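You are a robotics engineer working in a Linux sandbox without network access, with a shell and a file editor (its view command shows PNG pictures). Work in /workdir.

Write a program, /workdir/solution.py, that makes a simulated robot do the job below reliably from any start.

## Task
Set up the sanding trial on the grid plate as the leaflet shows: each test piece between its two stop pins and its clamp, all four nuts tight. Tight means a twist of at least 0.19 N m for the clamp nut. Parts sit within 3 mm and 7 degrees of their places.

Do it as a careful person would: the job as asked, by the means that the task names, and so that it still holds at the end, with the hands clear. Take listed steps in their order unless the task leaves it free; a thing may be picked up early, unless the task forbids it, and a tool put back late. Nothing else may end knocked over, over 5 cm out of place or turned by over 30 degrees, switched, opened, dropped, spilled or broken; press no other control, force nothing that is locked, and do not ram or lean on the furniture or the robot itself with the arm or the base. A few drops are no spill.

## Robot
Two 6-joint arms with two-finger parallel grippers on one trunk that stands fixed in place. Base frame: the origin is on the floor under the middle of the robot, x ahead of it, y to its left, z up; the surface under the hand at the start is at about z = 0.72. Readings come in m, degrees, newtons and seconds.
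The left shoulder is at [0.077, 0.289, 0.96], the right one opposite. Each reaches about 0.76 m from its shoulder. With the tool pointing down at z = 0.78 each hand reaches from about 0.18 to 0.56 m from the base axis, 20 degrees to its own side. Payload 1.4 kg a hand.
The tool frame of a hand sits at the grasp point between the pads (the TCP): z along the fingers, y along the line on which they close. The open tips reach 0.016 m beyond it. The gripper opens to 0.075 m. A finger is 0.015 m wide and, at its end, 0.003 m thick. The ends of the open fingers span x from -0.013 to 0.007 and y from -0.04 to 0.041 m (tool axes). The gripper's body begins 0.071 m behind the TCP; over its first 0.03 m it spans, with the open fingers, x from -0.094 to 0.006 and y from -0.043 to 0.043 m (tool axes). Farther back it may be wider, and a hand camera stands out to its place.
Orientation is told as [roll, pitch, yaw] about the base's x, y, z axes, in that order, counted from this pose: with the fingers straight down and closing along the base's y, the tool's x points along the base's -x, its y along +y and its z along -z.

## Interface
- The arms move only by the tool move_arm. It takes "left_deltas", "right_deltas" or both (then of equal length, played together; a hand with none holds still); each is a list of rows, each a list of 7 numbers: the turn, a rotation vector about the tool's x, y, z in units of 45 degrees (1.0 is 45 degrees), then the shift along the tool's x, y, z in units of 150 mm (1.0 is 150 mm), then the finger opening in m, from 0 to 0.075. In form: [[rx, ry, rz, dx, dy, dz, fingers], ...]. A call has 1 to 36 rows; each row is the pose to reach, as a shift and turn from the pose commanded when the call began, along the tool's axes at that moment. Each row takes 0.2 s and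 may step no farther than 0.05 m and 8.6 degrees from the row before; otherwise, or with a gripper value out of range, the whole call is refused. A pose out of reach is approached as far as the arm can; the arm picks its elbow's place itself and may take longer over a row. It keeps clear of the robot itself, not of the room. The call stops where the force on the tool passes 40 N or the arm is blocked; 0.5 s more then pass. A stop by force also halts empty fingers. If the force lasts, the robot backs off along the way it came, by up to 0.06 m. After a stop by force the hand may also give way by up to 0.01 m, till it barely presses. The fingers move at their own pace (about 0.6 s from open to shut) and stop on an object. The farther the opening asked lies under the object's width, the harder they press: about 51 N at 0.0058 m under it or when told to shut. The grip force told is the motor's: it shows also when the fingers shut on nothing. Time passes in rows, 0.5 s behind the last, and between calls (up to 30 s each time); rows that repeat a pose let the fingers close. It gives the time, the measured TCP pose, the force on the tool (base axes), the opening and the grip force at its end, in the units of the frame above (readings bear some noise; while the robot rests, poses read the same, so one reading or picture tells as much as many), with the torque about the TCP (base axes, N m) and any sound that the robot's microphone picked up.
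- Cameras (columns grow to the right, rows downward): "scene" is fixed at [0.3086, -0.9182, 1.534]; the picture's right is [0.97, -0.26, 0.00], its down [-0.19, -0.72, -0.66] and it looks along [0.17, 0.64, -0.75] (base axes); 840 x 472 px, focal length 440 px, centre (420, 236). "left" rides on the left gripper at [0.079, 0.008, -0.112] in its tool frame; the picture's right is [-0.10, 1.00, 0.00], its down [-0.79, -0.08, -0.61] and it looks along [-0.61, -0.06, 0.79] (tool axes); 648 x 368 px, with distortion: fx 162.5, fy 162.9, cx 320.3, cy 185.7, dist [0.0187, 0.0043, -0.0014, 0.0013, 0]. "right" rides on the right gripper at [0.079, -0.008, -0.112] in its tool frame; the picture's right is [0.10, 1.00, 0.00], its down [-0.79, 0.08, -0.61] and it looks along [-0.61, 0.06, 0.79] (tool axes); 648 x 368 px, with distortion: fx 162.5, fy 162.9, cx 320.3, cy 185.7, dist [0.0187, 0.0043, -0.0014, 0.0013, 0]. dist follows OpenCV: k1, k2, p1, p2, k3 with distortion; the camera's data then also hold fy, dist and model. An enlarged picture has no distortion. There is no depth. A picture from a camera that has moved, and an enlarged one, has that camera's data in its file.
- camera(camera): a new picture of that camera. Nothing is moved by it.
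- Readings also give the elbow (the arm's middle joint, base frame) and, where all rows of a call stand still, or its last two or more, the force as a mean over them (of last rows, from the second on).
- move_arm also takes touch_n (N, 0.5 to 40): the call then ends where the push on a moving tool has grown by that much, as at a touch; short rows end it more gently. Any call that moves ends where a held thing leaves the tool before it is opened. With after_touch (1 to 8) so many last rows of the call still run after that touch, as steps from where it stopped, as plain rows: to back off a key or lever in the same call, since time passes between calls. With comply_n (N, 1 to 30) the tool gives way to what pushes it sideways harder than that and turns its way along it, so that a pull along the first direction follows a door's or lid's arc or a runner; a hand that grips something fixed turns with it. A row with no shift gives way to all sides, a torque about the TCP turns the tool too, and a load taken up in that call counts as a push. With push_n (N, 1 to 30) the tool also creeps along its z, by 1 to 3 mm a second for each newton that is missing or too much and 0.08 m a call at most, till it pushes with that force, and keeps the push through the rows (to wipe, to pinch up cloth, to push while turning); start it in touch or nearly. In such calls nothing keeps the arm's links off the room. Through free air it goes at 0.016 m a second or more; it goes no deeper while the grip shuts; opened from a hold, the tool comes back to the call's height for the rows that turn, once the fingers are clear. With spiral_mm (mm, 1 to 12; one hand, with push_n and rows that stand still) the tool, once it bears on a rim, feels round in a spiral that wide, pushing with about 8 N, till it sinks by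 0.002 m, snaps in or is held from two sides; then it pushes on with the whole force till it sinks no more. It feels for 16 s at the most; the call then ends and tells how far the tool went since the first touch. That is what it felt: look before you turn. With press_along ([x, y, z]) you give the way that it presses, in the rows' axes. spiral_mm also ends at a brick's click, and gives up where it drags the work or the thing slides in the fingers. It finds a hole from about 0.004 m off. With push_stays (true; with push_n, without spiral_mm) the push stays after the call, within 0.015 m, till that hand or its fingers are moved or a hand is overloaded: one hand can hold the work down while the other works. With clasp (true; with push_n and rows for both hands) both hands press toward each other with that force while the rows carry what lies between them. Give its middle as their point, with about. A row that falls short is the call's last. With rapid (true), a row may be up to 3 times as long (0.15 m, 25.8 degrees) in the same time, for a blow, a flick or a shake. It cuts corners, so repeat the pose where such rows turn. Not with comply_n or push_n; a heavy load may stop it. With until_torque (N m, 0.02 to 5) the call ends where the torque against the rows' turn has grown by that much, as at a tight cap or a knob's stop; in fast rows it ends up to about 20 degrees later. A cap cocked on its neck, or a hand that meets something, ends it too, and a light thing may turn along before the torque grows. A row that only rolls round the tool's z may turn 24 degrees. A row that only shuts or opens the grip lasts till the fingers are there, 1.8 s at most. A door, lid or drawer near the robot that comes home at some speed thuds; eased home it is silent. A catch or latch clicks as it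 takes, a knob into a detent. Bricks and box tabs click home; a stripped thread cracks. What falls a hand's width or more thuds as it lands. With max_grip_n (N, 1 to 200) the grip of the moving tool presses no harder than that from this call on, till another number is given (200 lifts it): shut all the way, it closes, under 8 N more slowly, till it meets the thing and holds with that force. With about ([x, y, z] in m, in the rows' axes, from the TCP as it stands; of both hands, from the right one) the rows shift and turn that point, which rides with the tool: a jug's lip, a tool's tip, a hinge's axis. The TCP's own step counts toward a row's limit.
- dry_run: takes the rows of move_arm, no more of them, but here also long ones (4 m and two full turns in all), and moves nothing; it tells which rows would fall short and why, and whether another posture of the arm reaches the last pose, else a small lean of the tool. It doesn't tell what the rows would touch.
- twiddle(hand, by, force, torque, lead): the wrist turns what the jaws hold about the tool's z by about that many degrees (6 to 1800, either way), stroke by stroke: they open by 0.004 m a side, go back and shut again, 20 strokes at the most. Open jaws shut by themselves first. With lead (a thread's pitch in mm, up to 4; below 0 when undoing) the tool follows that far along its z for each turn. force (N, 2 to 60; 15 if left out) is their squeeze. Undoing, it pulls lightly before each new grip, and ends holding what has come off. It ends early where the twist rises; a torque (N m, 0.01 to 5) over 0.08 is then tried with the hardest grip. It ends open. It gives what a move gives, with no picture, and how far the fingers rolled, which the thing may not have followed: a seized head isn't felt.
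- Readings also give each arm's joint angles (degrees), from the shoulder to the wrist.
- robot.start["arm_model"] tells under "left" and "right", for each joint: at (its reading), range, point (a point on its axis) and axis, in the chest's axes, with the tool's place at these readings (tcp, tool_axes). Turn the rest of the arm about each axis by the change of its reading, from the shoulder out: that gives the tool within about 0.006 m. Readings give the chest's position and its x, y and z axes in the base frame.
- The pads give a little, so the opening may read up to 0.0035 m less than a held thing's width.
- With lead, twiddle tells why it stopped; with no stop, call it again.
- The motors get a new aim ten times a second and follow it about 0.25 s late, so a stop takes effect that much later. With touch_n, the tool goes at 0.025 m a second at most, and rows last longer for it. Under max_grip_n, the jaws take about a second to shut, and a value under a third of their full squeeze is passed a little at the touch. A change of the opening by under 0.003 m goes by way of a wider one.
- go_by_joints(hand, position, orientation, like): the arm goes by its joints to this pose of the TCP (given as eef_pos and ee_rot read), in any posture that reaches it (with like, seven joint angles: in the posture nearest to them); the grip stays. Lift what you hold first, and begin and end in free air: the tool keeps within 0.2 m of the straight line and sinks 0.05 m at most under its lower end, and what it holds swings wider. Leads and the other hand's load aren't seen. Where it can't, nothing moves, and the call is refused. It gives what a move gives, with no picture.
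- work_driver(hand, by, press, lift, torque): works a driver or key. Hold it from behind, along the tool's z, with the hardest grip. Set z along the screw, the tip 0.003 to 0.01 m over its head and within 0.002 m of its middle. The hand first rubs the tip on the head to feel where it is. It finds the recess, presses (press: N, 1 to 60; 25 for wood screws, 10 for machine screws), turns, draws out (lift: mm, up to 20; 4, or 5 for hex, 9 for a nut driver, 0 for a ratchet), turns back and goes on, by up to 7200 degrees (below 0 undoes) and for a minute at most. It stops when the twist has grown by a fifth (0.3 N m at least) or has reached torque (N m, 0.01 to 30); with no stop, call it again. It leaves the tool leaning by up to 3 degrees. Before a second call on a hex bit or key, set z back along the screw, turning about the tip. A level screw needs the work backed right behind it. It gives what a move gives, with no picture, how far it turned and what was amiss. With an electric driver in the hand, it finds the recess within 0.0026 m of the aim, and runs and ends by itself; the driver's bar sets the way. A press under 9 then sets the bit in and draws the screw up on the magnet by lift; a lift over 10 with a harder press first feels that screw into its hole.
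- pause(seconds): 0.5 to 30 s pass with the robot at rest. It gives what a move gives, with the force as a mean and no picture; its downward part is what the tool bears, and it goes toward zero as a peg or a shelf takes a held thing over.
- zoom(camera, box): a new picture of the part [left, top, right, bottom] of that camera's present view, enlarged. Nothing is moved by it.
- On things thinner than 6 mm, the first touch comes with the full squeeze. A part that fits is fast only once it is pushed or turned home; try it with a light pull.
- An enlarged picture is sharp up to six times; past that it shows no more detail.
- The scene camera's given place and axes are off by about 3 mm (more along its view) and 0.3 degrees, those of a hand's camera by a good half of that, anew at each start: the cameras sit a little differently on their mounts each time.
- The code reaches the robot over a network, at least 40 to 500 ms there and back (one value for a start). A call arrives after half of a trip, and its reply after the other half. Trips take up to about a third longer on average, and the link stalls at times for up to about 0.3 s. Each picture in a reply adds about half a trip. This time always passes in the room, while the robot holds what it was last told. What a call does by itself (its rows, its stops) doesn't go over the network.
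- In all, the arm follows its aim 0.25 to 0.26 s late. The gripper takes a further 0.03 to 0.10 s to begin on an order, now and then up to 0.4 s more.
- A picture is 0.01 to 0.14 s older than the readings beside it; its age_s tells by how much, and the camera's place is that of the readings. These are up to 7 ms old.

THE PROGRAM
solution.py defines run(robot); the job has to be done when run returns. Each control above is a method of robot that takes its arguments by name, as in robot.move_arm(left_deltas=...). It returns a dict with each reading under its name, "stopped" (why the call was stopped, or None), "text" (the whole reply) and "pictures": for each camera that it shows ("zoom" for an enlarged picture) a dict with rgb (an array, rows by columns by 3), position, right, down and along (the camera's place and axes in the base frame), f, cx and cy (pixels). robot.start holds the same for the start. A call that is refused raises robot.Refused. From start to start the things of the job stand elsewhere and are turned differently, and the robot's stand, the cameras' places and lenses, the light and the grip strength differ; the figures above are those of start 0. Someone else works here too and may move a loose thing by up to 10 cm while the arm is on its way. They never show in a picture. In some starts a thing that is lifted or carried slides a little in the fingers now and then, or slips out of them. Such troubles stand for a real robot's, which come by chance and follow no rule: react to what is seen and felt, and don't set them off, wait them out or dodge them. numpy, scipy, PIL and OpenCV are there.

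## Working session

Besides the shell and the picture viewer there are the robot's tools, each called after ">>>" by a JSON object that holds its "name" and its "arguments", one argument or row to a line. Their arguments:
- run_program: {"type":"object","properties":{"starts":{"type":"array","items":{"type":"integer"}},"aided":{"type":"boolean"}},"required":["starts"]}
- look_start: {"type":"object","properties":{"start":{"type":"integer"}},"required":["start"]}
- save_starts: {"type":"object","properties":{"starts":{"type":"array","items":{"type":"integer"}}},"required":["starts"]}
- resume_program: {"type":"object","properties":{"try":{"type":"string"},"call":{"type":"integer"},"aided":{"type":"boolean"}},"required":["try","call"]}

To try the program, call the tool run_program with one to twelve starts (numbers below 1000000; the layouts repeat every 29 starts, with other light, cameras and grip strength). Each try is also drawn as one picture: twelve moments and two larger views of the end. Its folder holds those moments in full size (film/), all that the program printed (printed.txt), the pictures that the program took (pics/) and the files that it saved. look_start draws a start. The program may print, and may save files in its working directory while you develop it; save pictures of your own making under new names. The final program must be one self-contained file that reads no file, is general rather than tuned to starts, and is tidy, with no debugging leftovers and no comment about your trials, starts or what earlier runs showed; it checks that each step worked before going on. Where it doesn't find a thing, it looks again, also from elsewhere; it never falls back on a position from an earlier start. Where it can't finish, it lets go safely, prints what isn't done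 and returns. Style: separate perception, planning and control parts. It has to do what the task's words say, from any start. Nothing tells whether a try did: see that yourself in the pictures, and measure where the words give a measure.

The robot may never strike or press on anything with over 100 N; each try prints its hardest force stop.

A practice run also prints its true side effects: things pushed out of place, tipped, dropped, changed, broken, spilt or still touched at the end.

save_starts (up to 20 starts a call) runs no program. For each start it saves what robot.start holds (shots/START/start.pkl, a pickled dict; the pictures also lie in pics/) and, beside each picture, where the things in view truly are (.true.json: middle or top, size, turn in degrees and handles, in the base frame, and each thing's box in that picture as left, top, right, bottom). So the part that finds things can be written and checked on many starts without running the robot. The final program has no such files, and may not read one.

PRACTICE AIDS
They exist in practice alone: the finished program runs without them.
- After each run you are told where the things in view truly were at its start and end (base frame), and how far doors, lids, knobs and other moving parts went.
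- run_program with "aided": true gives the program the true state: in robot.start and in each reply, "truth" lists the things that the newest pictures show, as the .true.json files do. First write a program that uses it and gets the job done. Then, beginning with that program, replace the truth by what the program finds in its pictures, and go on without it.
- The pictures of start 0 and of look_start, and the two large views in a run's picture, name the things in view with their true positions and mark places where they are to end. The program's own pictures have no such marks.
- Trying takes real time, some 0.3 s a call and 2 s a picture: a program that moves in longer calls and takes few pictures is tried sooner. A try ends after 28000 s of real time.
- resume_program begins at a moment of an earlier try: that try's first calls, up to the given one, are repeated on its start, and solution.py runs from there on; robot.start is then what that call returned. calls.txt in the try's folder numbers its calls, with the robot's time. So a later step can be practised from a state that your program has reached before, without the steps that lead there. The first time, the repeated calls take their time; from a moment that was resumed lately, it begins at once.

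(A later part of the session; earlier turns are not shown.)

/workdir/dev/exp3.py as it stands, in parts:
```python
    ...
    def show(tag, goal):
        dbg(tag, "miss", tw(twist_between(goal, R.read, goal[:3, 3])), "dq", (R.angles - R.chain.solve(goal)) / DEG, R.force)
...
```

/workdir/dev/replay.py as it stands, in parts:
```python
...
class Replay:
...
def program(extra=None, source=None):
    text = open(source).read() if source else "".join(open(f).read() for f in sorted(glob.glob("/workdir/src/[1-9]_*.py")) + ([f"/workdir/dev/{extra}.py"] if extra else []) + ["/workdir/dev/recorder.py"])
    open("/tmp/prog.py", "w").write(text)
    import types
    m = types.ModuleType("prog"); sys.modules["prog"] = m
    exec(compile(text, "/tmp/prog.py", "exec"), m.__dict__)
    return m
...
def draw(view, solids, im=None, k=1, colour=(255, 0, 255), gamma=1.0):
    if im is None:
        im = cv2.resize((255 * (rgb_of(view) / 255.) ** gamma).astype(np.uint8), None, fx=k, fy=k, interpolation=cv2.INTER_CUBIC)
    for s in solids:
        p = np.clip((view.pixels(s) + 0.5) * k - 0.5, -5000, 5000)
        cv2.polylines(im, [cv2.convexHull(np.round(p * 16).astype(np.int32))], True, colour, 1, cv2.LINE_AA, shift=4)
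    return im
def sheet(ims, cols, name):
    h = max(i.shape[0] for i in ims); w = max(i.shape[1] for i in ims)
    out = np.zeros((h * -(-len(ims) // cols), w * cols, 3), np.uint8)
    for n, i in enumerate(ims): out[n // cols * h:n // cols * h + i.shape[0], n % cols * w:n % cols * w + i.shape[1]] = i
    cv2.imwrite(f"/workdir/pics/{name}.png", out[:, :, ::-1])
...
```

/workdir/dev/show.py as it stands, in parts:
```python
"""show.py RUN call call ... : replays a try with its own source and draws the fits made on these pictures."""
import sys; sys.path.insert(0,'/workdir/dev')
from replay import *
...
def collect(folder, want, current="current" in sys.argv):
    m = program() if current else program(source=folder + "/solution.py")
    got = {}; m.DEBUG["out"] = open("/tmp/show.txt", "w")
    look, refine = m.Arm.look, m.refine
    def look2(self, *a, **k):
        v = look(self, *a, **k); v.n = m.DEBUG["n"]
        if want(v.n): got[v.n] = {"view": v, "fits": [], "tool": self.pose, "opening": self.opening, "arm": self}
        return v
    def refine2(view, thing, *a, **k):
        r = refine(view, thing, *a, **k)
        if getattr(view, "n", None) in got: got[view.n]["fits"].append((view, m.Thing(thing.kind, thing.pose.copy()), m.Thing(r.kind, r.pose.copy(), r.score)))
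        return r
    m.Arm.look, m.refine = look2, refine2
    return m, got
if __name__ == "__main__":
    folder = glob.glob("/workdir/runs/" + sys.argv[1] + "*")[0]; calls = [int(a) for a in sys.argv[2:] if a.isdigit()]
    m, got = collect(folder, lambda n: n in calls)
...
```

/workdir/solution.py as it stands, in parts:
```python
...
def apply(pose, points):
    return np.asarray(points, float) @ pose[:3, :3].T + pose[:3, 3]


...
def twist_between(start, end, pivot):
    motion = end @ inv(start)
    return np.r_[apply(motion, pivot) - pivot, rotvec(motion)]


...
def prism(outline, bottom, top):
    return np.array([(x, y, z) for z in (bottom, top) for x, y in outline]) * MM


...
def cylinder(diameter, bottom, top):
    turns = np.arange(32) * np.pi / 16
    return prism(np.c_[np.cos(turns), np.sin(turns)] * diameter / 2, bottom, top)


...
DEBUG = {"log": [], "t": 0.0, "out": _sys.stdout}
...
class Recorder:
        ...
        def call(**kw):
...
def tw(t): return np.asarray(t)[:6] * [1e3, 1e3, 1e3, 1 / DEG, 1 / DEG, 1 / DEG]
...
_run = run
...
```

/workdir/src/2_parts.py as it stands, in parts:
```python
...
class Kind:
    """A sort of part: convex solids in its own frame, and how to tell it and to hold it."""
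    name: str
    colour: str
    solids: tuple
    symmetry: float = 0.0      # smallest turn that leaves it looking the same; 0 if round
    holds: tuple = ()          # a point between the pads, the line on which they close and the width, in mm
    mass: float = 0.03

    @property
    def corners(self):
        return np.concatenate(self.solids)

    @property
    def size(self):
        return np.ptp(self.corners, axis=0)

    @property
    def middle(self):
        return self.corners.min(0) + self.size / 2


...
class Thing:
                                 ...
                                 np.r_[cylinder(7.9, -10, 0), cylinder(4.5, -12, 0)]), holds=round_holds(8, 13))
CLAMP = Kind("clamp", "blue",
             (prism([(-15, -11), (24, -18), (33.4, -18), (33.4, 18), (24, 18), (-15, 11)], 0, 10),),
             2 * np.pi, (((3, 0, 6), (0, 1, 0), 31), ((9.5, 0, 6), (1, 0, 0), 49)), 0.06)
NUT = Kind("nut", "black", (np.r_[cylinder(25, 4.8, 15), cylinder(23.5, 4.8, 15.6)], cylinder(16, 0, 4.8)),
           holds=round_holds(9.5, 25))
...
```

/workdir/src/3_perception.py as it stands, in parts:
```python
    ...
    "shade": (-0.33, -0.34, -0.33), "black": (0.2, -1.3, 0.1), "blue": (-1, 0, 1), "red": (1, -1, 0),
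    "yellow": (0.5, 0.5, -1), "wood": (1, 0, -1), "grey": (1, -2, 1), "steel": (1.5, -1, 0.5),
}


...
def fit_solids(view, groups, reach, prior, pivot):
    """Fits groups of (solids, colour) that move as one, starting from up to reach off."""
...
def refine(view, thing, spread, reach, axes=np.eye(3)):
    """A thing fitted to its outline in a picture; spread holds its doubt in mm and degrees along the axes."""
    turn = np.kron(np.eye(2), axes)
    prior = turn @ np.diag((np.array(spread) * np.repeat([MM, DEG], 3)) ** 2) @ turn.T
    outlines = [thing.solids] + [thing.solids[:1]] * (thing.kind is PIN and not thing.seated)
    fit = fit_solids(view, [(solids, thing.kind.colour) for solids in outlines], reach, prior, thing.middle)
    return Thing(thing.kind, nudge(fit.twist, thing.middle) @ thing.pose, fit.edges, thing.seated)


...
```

View /workdir/pics/show.png

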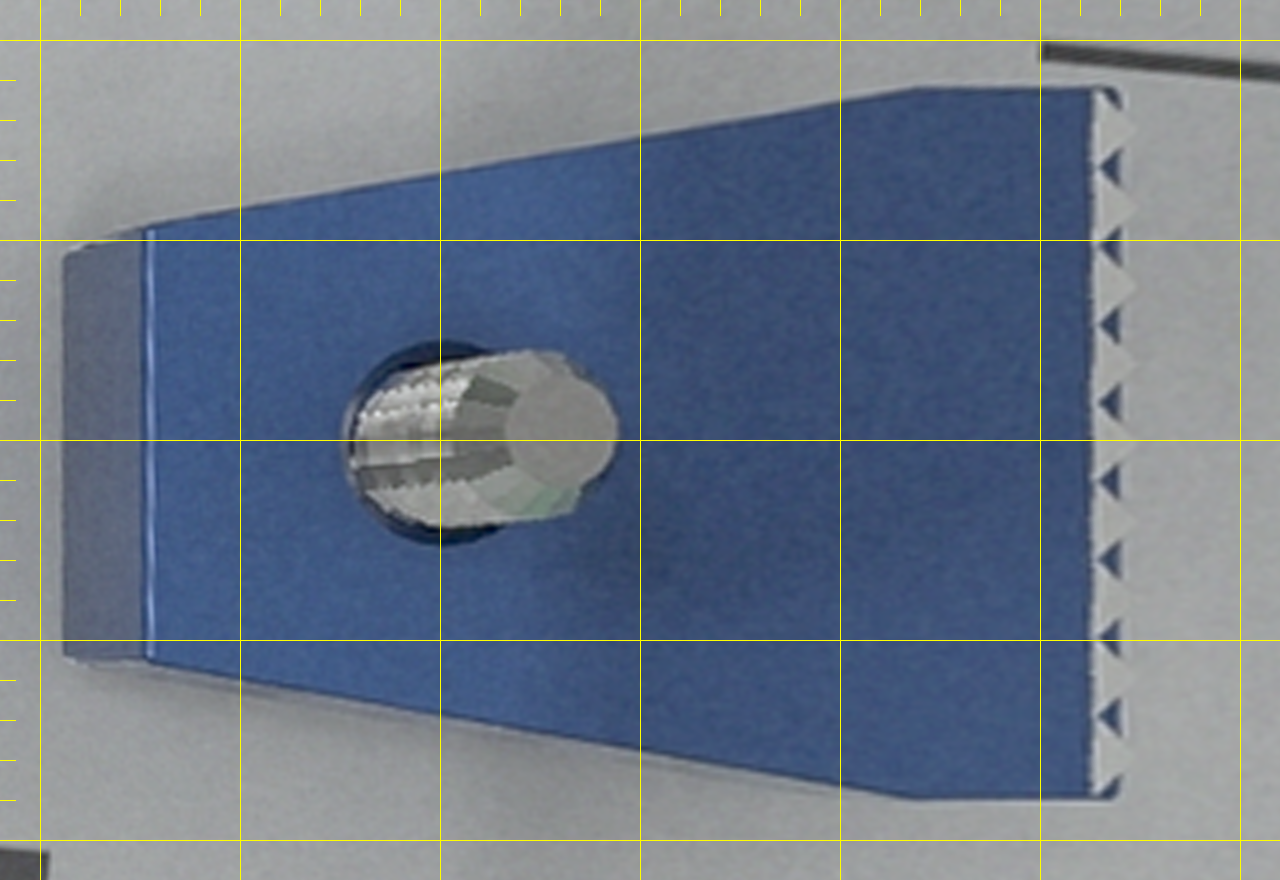

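```bash
cd /workdir && python3 - <<'EOF'
p='src/2_parts.py'; s=open(p).read()
s=s.replace('''    mass: float = 0.03
''','''    mass: float = 0.03
    faces: tuple = ()          # further outlines that show, each with the colour inside it
''')
a=s.index('CLAMP = Kind("clamp"'); b=s.index('NUT = Kind(')
s=s[:a]+'''CLAMP_OUTLINE = [(-14.9, -10.8), (23.8, -17.8), (32.6, -17.8), (32.6, 17.8), (23.8, 17.8), (-14.9, 10.8)]
CLAMP = Kind("clamp", "blue", (prism(CLAMP_OUTLINE, 0, 10),), 2 * np.pi,
             (((3, 0, 6), (0, 1, 0), 31), ((9.5, 0, 6), (1, 0, 0), 49)), 0.06,
             ((prism(CLAMP_OUTLINE, 10, 10), "blue"), (cylinder(9, 9.4, 9.4), "not blue")))
'''+s[b:]
open(p,'w').write(s)
p='src/3_perception.py'; s=open(p).read()
s=s.replace('''"steel": (1.5, -1, 0.5),
''','''"steel": (1.5, -1, 0.5),
    "not blue": (1, 0, -1),
''')
s=s.replace('''    fit = fit_solids(view, [(solids, thing.kind.colour) for solids in outlines], reach, prior, thing.middle)
''','''    faces = [([apply(thing.pose, face)], colour) for face, colour in thing.kind.faces]
    fit = fit_solids(view, [(solids, thing.kind.colour) for solids in outlines] + faces, reach, prior, thing.middle)
''')
open(p,'w').write(s)
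EOF
cat > dev/refit.py <<'EOF'
"""refit.py RUN call... : refits the recorded fits (same start poses) with the present models."""
import sys; sys.path.insert(0,'/workdir/dev')
from show import *
np.set_printoptions(precision=2, suppress=True, linewidth=220)
def recorded(run, want):
    folder = glob.glob("/workdir/runs/" + run + "*")[0]
    m = program(source=folder + "/solution.py"); m.DEBUG["out"] = open("/tmp/show.txt", "w"); out = []
    refine = m.refine
    def refine2(view, thing, *a, **k):
        r = refine(view, thing, *a, **k)
        if want(m.DEBUG["n"], thing): out.append((m.DEBUG["n"], m.copy.copy(view), thing.kind.name, thing.pose.copy(), thing.seated, a, r.pose, r.score))
        return r
    m.refine = refine2
    with contextlib.redirect_stdout(io.StringIO()):
        try: m._run(Replay(folder, m.DEBUG))
        except (End, m.Trouble): pass
    return out
if __name__ == "__main__":
    calls = [int(a) for a in sys.argv[2:]]
    rec = recorded(sys.argv[1], lambda n, t: n in calls)
    m = program(); kinds = {k.name: k for k in m.KINDS}; ims = {}
    for n, v, name, pose, seated, a, old, score in rec:
        v.__class__ = m.View
        t = m.Thing(kinds[name], pose, seated=seated); r = m.refine(v, t, *a)
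        print(n, name, "old", m.tw(m.twist_between(pose, old, t.middle)), round(score, 2), "new", m.tw(m.twist_between(pose, r.pose, t.middle)), round(r.score, 2), "z %.1f" % (r.pose[2, 3] * 1e3))
        im = draw(v, r.solids + [m.apply(r.pose, f) for f, c in r.kind.faces], gamma=.65); cv2.putText(im, str(n), (5, 20), 0, 0.7, (255, 255, 0), 2); ims[n] = im
    sheet(list(ims.values()), 2, "show")
EOF
python3 dev/refit.py 017 41 43 48 50 54 128 135 144
```

```text
41 clamp old [ 1.89 -0.62 -5.8  -0.08  0.07 -0.81] 0.92 new [ 1.22 -0.55 -2.74 -0.03  0.08 -0.77] 0.93 z -18.8
41 clamp old [ 1.6  -0.56 -5.13 -0.05  0.05 -0.84] 0.8 new [ 1.22 -0.55 -2.73 -0.03  0.08 -0.77] 0.92 z -18.8
43 clamp old [ 1.61  0.58 -0.86 -0.03  0.03  0.05] 0.91 new [0.52 0.58 2.61 0.06 0.01 0.12] 0.9 z -19.2
43 clamp old [ 1.6   0.58 -0.86 -0.02  0.03  0.05] 0.94 new [0.52 0.6  2.6  0.05 0.01 0.09] 0.91 z -19.3
48 clamp old [ 0.62 -0.27  0.03 -0.05  0.05 -0.05] 0.89 new [-0.69 -0.15  3.81 -0.02  0.09 -0.01] 0.93 z -18.9
48 clamp old [ 0.64 -0.28 -0.01 -0.05  0.05 -0.06] 0.89 new [-0.71 -0.14  3.86 -0.02  0.09 -0.01] 0.94 z -18.8
50 clamp old [ 2.35 -1.2  -2.77  0.35  1.66  0.44] 0.76 new [-0.9   0.22  2.95 -1.28 -0.42 -0.14] 0.88 z -19.6
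54 clamp old [ 0.56  0.19 -0.9  -0.45  0.93 -0.22] 0.8 new [-3.56  0.67  5.38 -0.68 -2.36 -0.39] 0.85 z 46.4
128 clamp old [ 1.68  1.25 -3.31  0.03 -0.02  5.22] 0.72 new [ 1.02  0.86 -1.9   0.07 -0.17  5.15] 0.76 z -1.9
135 clamp old [-0.03  0.05 -1.51  0.03 -0.    0.12] 0.81 new [ 0.43  0.05 -0.92 -0.02  0.11  0.14] 0.86 z -16.9
135 clamp old [-0.04  0.05 -1.49  0.04 -0.    0.12] 0.8 new [ 0.44  0.05 -0.94 -0.02  0.12  0.13] 0.87 z -17.0
144 clamp old [-0.45 -0.36  1.22  0.4  -0.08  0.73] 0.71 new [-0.92 -0.19  3.53  1.31 -3.25  1.01] 0.69 z -20.8
```

View /workdir/pics/show.png

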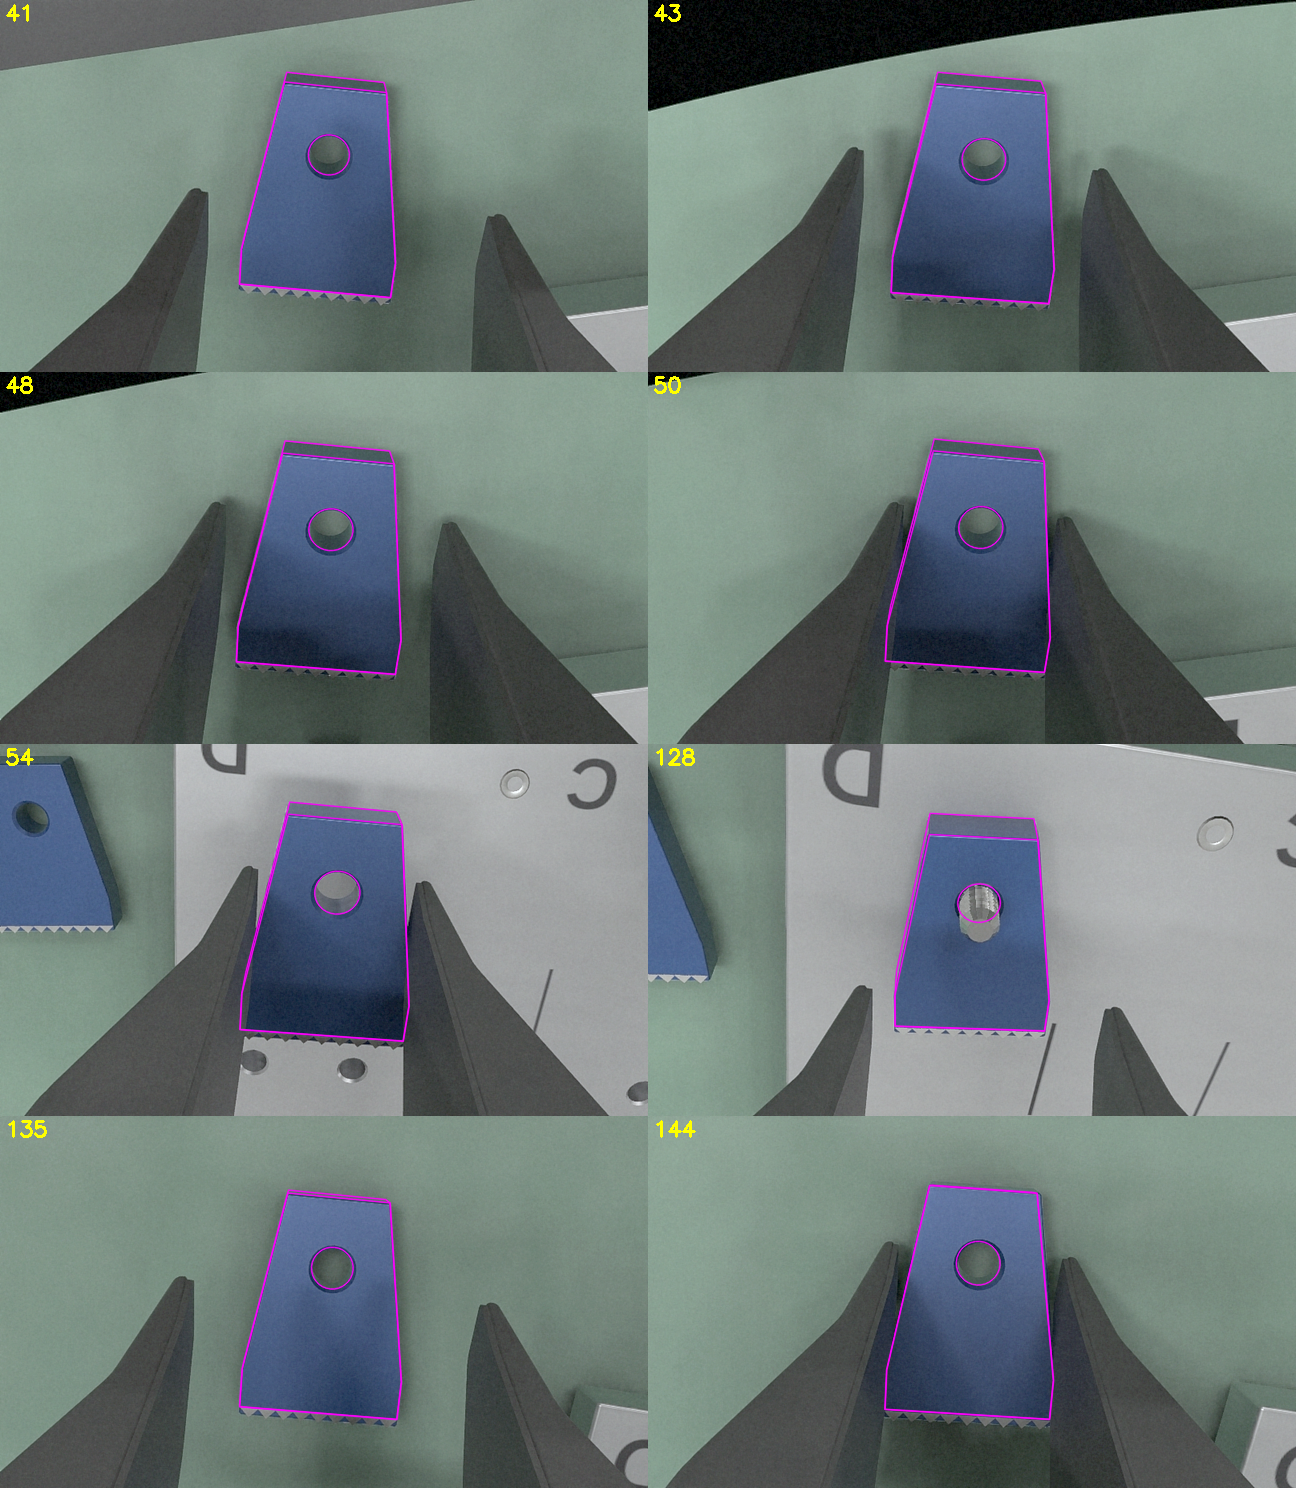

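```bash
cd /workdir && cat build.sh && wc -l src/*.py dev/*.py && cat src/1_geometry.py src/2_parts.py
```

```text
#!/bin/bash
# build.sh [experiment] -> development build; build.sh resume RUN CALL; build.sh final -> the clean program
cd /workdir
if [ "$1" = final ]; then cat src/[1-9]_*.py | grep -v '^ *dbg(' | grep -v ': dbg(' > solution.py
elif [ "$1" = resume ]; then cat src/[1-9]_*.py dev/recorder.py | sed "s|^RESUME = None|RESUME = ('$(ls -d /workdir/runs/$2*)', $3)|" > solution.py
elif [ -n "$1" ]; then cat src/[1-9]_*.py dev/$1.py dev/recorder.py > solution.py
else cat src/[1-9]_*.py dev/recorder.py > solution.py; fi
python3 -m py_compile solution.py && rm -rf __pycache__
   104 src/1_geometry.py
   113 src/2_parts.py
   488 src/3_perception.py
   311 src/4_planning.py
   220 src/5_control.py
   269 src/6_job.py
    48 dev/exp1.py
    18 dev/exp2.py
    16 dev/exp3.py
    25 dev/exp4.py
    13 dev/exp5.py
    19 dev/exp6.py
     8 dev/exp7.py
     9 dev/exp8.py
    35 dev/k1.py
    19 dev/k2.py
    48 dev/k3.py
    15 dev/m1.py
    28 dev/m10.py
    38 dev/m11.py
    16 dev/m12.py
    68 dev/m2.py
    16 dev/m3.py
    11 dev/m4.py
    20 dev/m5.py
    12 dev/m6.py
    23 dev/m7.py
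    10 dev/m8.py
    19 dev/m9.py
    19 dev/plot.py
   103 dev/proto.py
    51 dev/recorder.py
    27 dev/refit.py
    53 dev/replay.py
    35 dev/show.py
    20 dev/util.py
    27 dev/v1.py
     6 dev/v2.py
    18 dev/v3.py
    19 dev/v4.py
    22 dev/v5.py
  2439 total
"""Sets up the sanding trial on the grid plate.

All places are kept in the plate's frame: the origin is the middle hole of row 1, x runs
from the studs to the holes, y to the left and z up from the plate's face. The joint
readings only tell roughly where a hand is, so each hand camera keeps measuring its own
pose against the plate, and every grasp and every fit is lined up by sight.
"""
import copy
from dataclasses import dataclass

import cv2
import numpy as np
from scipy.spatial.transform import Rotation

MM = 0.001
DEG = np.pi / 180


# ======================================================================================
# Geometry
# ======================================================================================

def rot(vector):
    return cv2.Rodrigues(np.asarray(vector, float))[0]


def rotvec(matrix):
    return Rotation.from_matrix(matrix[:3, :3]).as_rotvec()


def frame(position=(0, 0, 0), axes=np.eye(3)):
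    pose = np.eye(4)
    pose[:3, :3], pose[:3, 3] = axes, position
    return pose


def level(x, y, z, yaw=0.0):
    return frame((x, y, z), rot((0, 0, yaw)))


def inv(pose):
    return frame(-pose[:3, :3].T @ pose[:3, 3], pose[:3, :3].T)


def apply(pose, points):
    return np.asarray(points, float) @ pose[:3, :3].T + pose[:3, 3]


def shifted(pose, x=0.0, y=0.0, z=0.0):
    return frame((x, y, z)) @ pose


def nudge(twist, pivot):
    """The motion that turns by twist[3:] about the pivot and then shifts by twist[:3]."""
    turn = rot(twist[3:6])
    return frame(pivot + twist[:3] - turn @ pivot, turn)


def twist_between(start, end, pivot):
    motion = end @ inv(start)
    return np.r_[apply(motion, pivot) - pivot, rotvec(motion)]


def twist_map(pose, pivot):
    """Turns small motions along and about a pose's own axes into twists about the pivot."""
    axes = pose[:3, :3]
    lever = np.cross(axes.T, pivot - pose[:3, 3]).T
    return np.block([[axes, lever], [np.zeros((3, 3)), axes]])


def distance(a, b):
    return np.linalg.norm(a[:2, 3] - b[:2, 3])


def yaw_of(pose):
    return np.arctan2(-pose[0, 1], pose[1, 1])


def lean_of(pose):
    return np.arccos(np.clip(pose[2, 2], -1, 1))


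def wrap(angle, period=2 * np.pi):
    return (angle + period / 2) % period - period / 2


def tool_axes(yaw, tilt):
    """Fingers down with the camera behind them, tilted tips forward and turned by yaw."""
    return rot((0, 0, yaw)) @ rot((0, -tilt, 0)) @ np.diag([-1.0, 1.0, -1.0])


def prism(outline, bottom, top):
    return np.array([(x, y, z) for z in (bottom, top) for x, y in outline]) * MM


def box(length, width, bottom, top):
    return prism([(i * length / 2, j * width / 2) for i in (-1, 1) for j in (-1, 1)], bottom, top)


def cylinder(diameter, bottom, top):
    turns = np.arange(32) * np.pi / 16
    return prism(np.c_[np.cos(turns), np.sin(turns)] * diameter / 2, bottom, top)


# ======================================================================================
# The parts, and where the leaflet puts them
# ======================================================================================

@dataclass(frozen=True, eq=False)
class Kind:
    """A sort of part: convex solids in its own frame, and how to tell it and to hold it."""
    name: str
    colour: str
    solids: tuple
    symmetry: float = 0.0      # smallest turn that leaves it looking the same; 0 if round
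    holds: tuple = ()          # a point between the pads, the line on which they close and the width, in mm
    mass: float = 0.03
    faces: tuple = ()          # further outlines that show, each with the colour inside it

    @property
    def corners(self):
        return np.concatenate(self.solids)

    @property
    def size(self):
        return np.ptp(self.corners, axis=0)

    @property
    def middle(self):
        return self.corners.min(0) + self.size / 2


@dataclass(eq=False)
class Thing:
    kind: Kind
    pose: np.ndarray
    score: float = 1.0         # how well it matched when it was last seen
    seated: bool = False       # whether its stem is out of sight in a hole

    @property
    def solids(self):
        return [apply(self.pose, solid) for solid in self.kind.solids[:1 if self.seated else None]]

    @property
    def corners(self):
        return np.concatenate(self.solids)

    @property
    def middle(self):
        return apply(self.pose, self.kind.middle)


def test_piece(name, colour, length, mass):
    holds = [((0, 0, 13), (0, 1, 0), 50), ((0, 0, 13), (1, 0, 0), length)]
    return Kind(name + " test piece", colour, (box(length, 50, 0, 28),), np.pi,
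                tuple(hold for hold in holds if hold[2] < 70), mass)


def round_holds(height, width):
    return tuple(((0, 0, height), (np.cos(a), np.sin(a), 0), width) for a in np.arange(0, 180, 15) * DEG)


BEECH = test_piece("beech", "wood", 132, 0.13)
PRIMED = test_piece("primed", "grey", 100, 0.15)
BRASS = test_piece("brass", "yellow", 36, 0.42)
LACQUERED = test_piece("lacquered", "red", 68, 0.1)
PIN = Kind("stop pin", "black", (np.r_[cylinder(12.9, 0, 15.2), cylinder(11.4, 0, 16)],
                                 np.r_[cylinder(7.9, -10, 0), cylinder(4.5, -12, 0)]), holds=round_holds(8, 13))
CLAMP_OUTLINE = [(-14.9, -10.8), (23.8, -17.8), (32.6, -17.8), (32.6, 17.8), (23.8, 17.8), (-14.9, 10.8)]
CLAMP = Kind("clamp", "blue", (prism(CLAMP_OUTLINE, 0, 10),), 2 * np.pi,
             (((3, 0, 6), (0, 1, 0), 31), ((9.5, 0, 6), (1, 0, 0), 49)), 0.06,
             ((prism(CLAMP_OUTLINE, 10, 10), "blue"), (cylinder(9, 9.4, 9.4), "not blue")))
NUT = Kind("nut", "black", (np.r_[cylinder(25, 4.8, 15), cylinder(23.5, 4.8, 15.6)], cylinder(16, 0, 4.8)),
           holds=round_holds(9.5, 25))
RACK = Kind("pin rack", "wood", (box(80, 160, 0, 21),), np.pi)
RACK_SEATS = [level(x * MM, y * MM, RACK.size[2]) for x in (-20, 20) for y in (60, 20, -20, -60)]

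TABLE_HEIGHT = 0.72
TABLE = -16 * MM
PITCH = 32 * MM
PLATE_NEAR, PLATE_FAR, PLATE_SIDE = -110.2 * MM, 118.2 * MM, 184.4 * MM
PLATE = Kind("grid plate", "steel", (box(228.4, 368.8, -16, 0) + (4 * MM, 0, 0),))
HOLES = np.array([(row * PITCH, column * PITCH, -0.6 * MM) for row in range(4) for column in range(-5, 6)])
LETTERS = np.array([(-98.1, 116.3, 0), (-97.8, 21, 0), (-97.8, -74.6, 0), (-98.1, -171.4, 0)]) * MM
STUD = Kind("stud", "steel", (cylinder(8, 0, 20),))
STUD_X = -77.9 * MM


@dataclass(frozen=True)
class Station:
    letter: str
    y: float
    row: int
    piece: Kind

    @property
    def pin_places(self):
        return [level((self.row - 1) * PITCH, self.y + side * PITCH / 2, 0) for side in (1, -1)]

    @property
    def piece_place(self):
        return level((self.row - 1) * PITCH - (PIN.size[0] + self.piece.size[0]) / 2, self.y, 0)

    @property
    def clamp_place(self):
        return level(STUD_X, self.y, 0)

    @property
    def nut_place(self):
        return level(STUD_X, self.y, CLAMP.size[2])


STATIONS = (Station("A", 4.5 * PITCH, 4, BEECH), Station("B", 1.5 * PITCH, 3, PRIMED),
            Station("C", -1.5 * PITCH, 1, BRASS), Station("D", -4.5 * PITCH, 2, LACQUERED))
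PIECES = tuple(station.piece for station in STATIONS)
```

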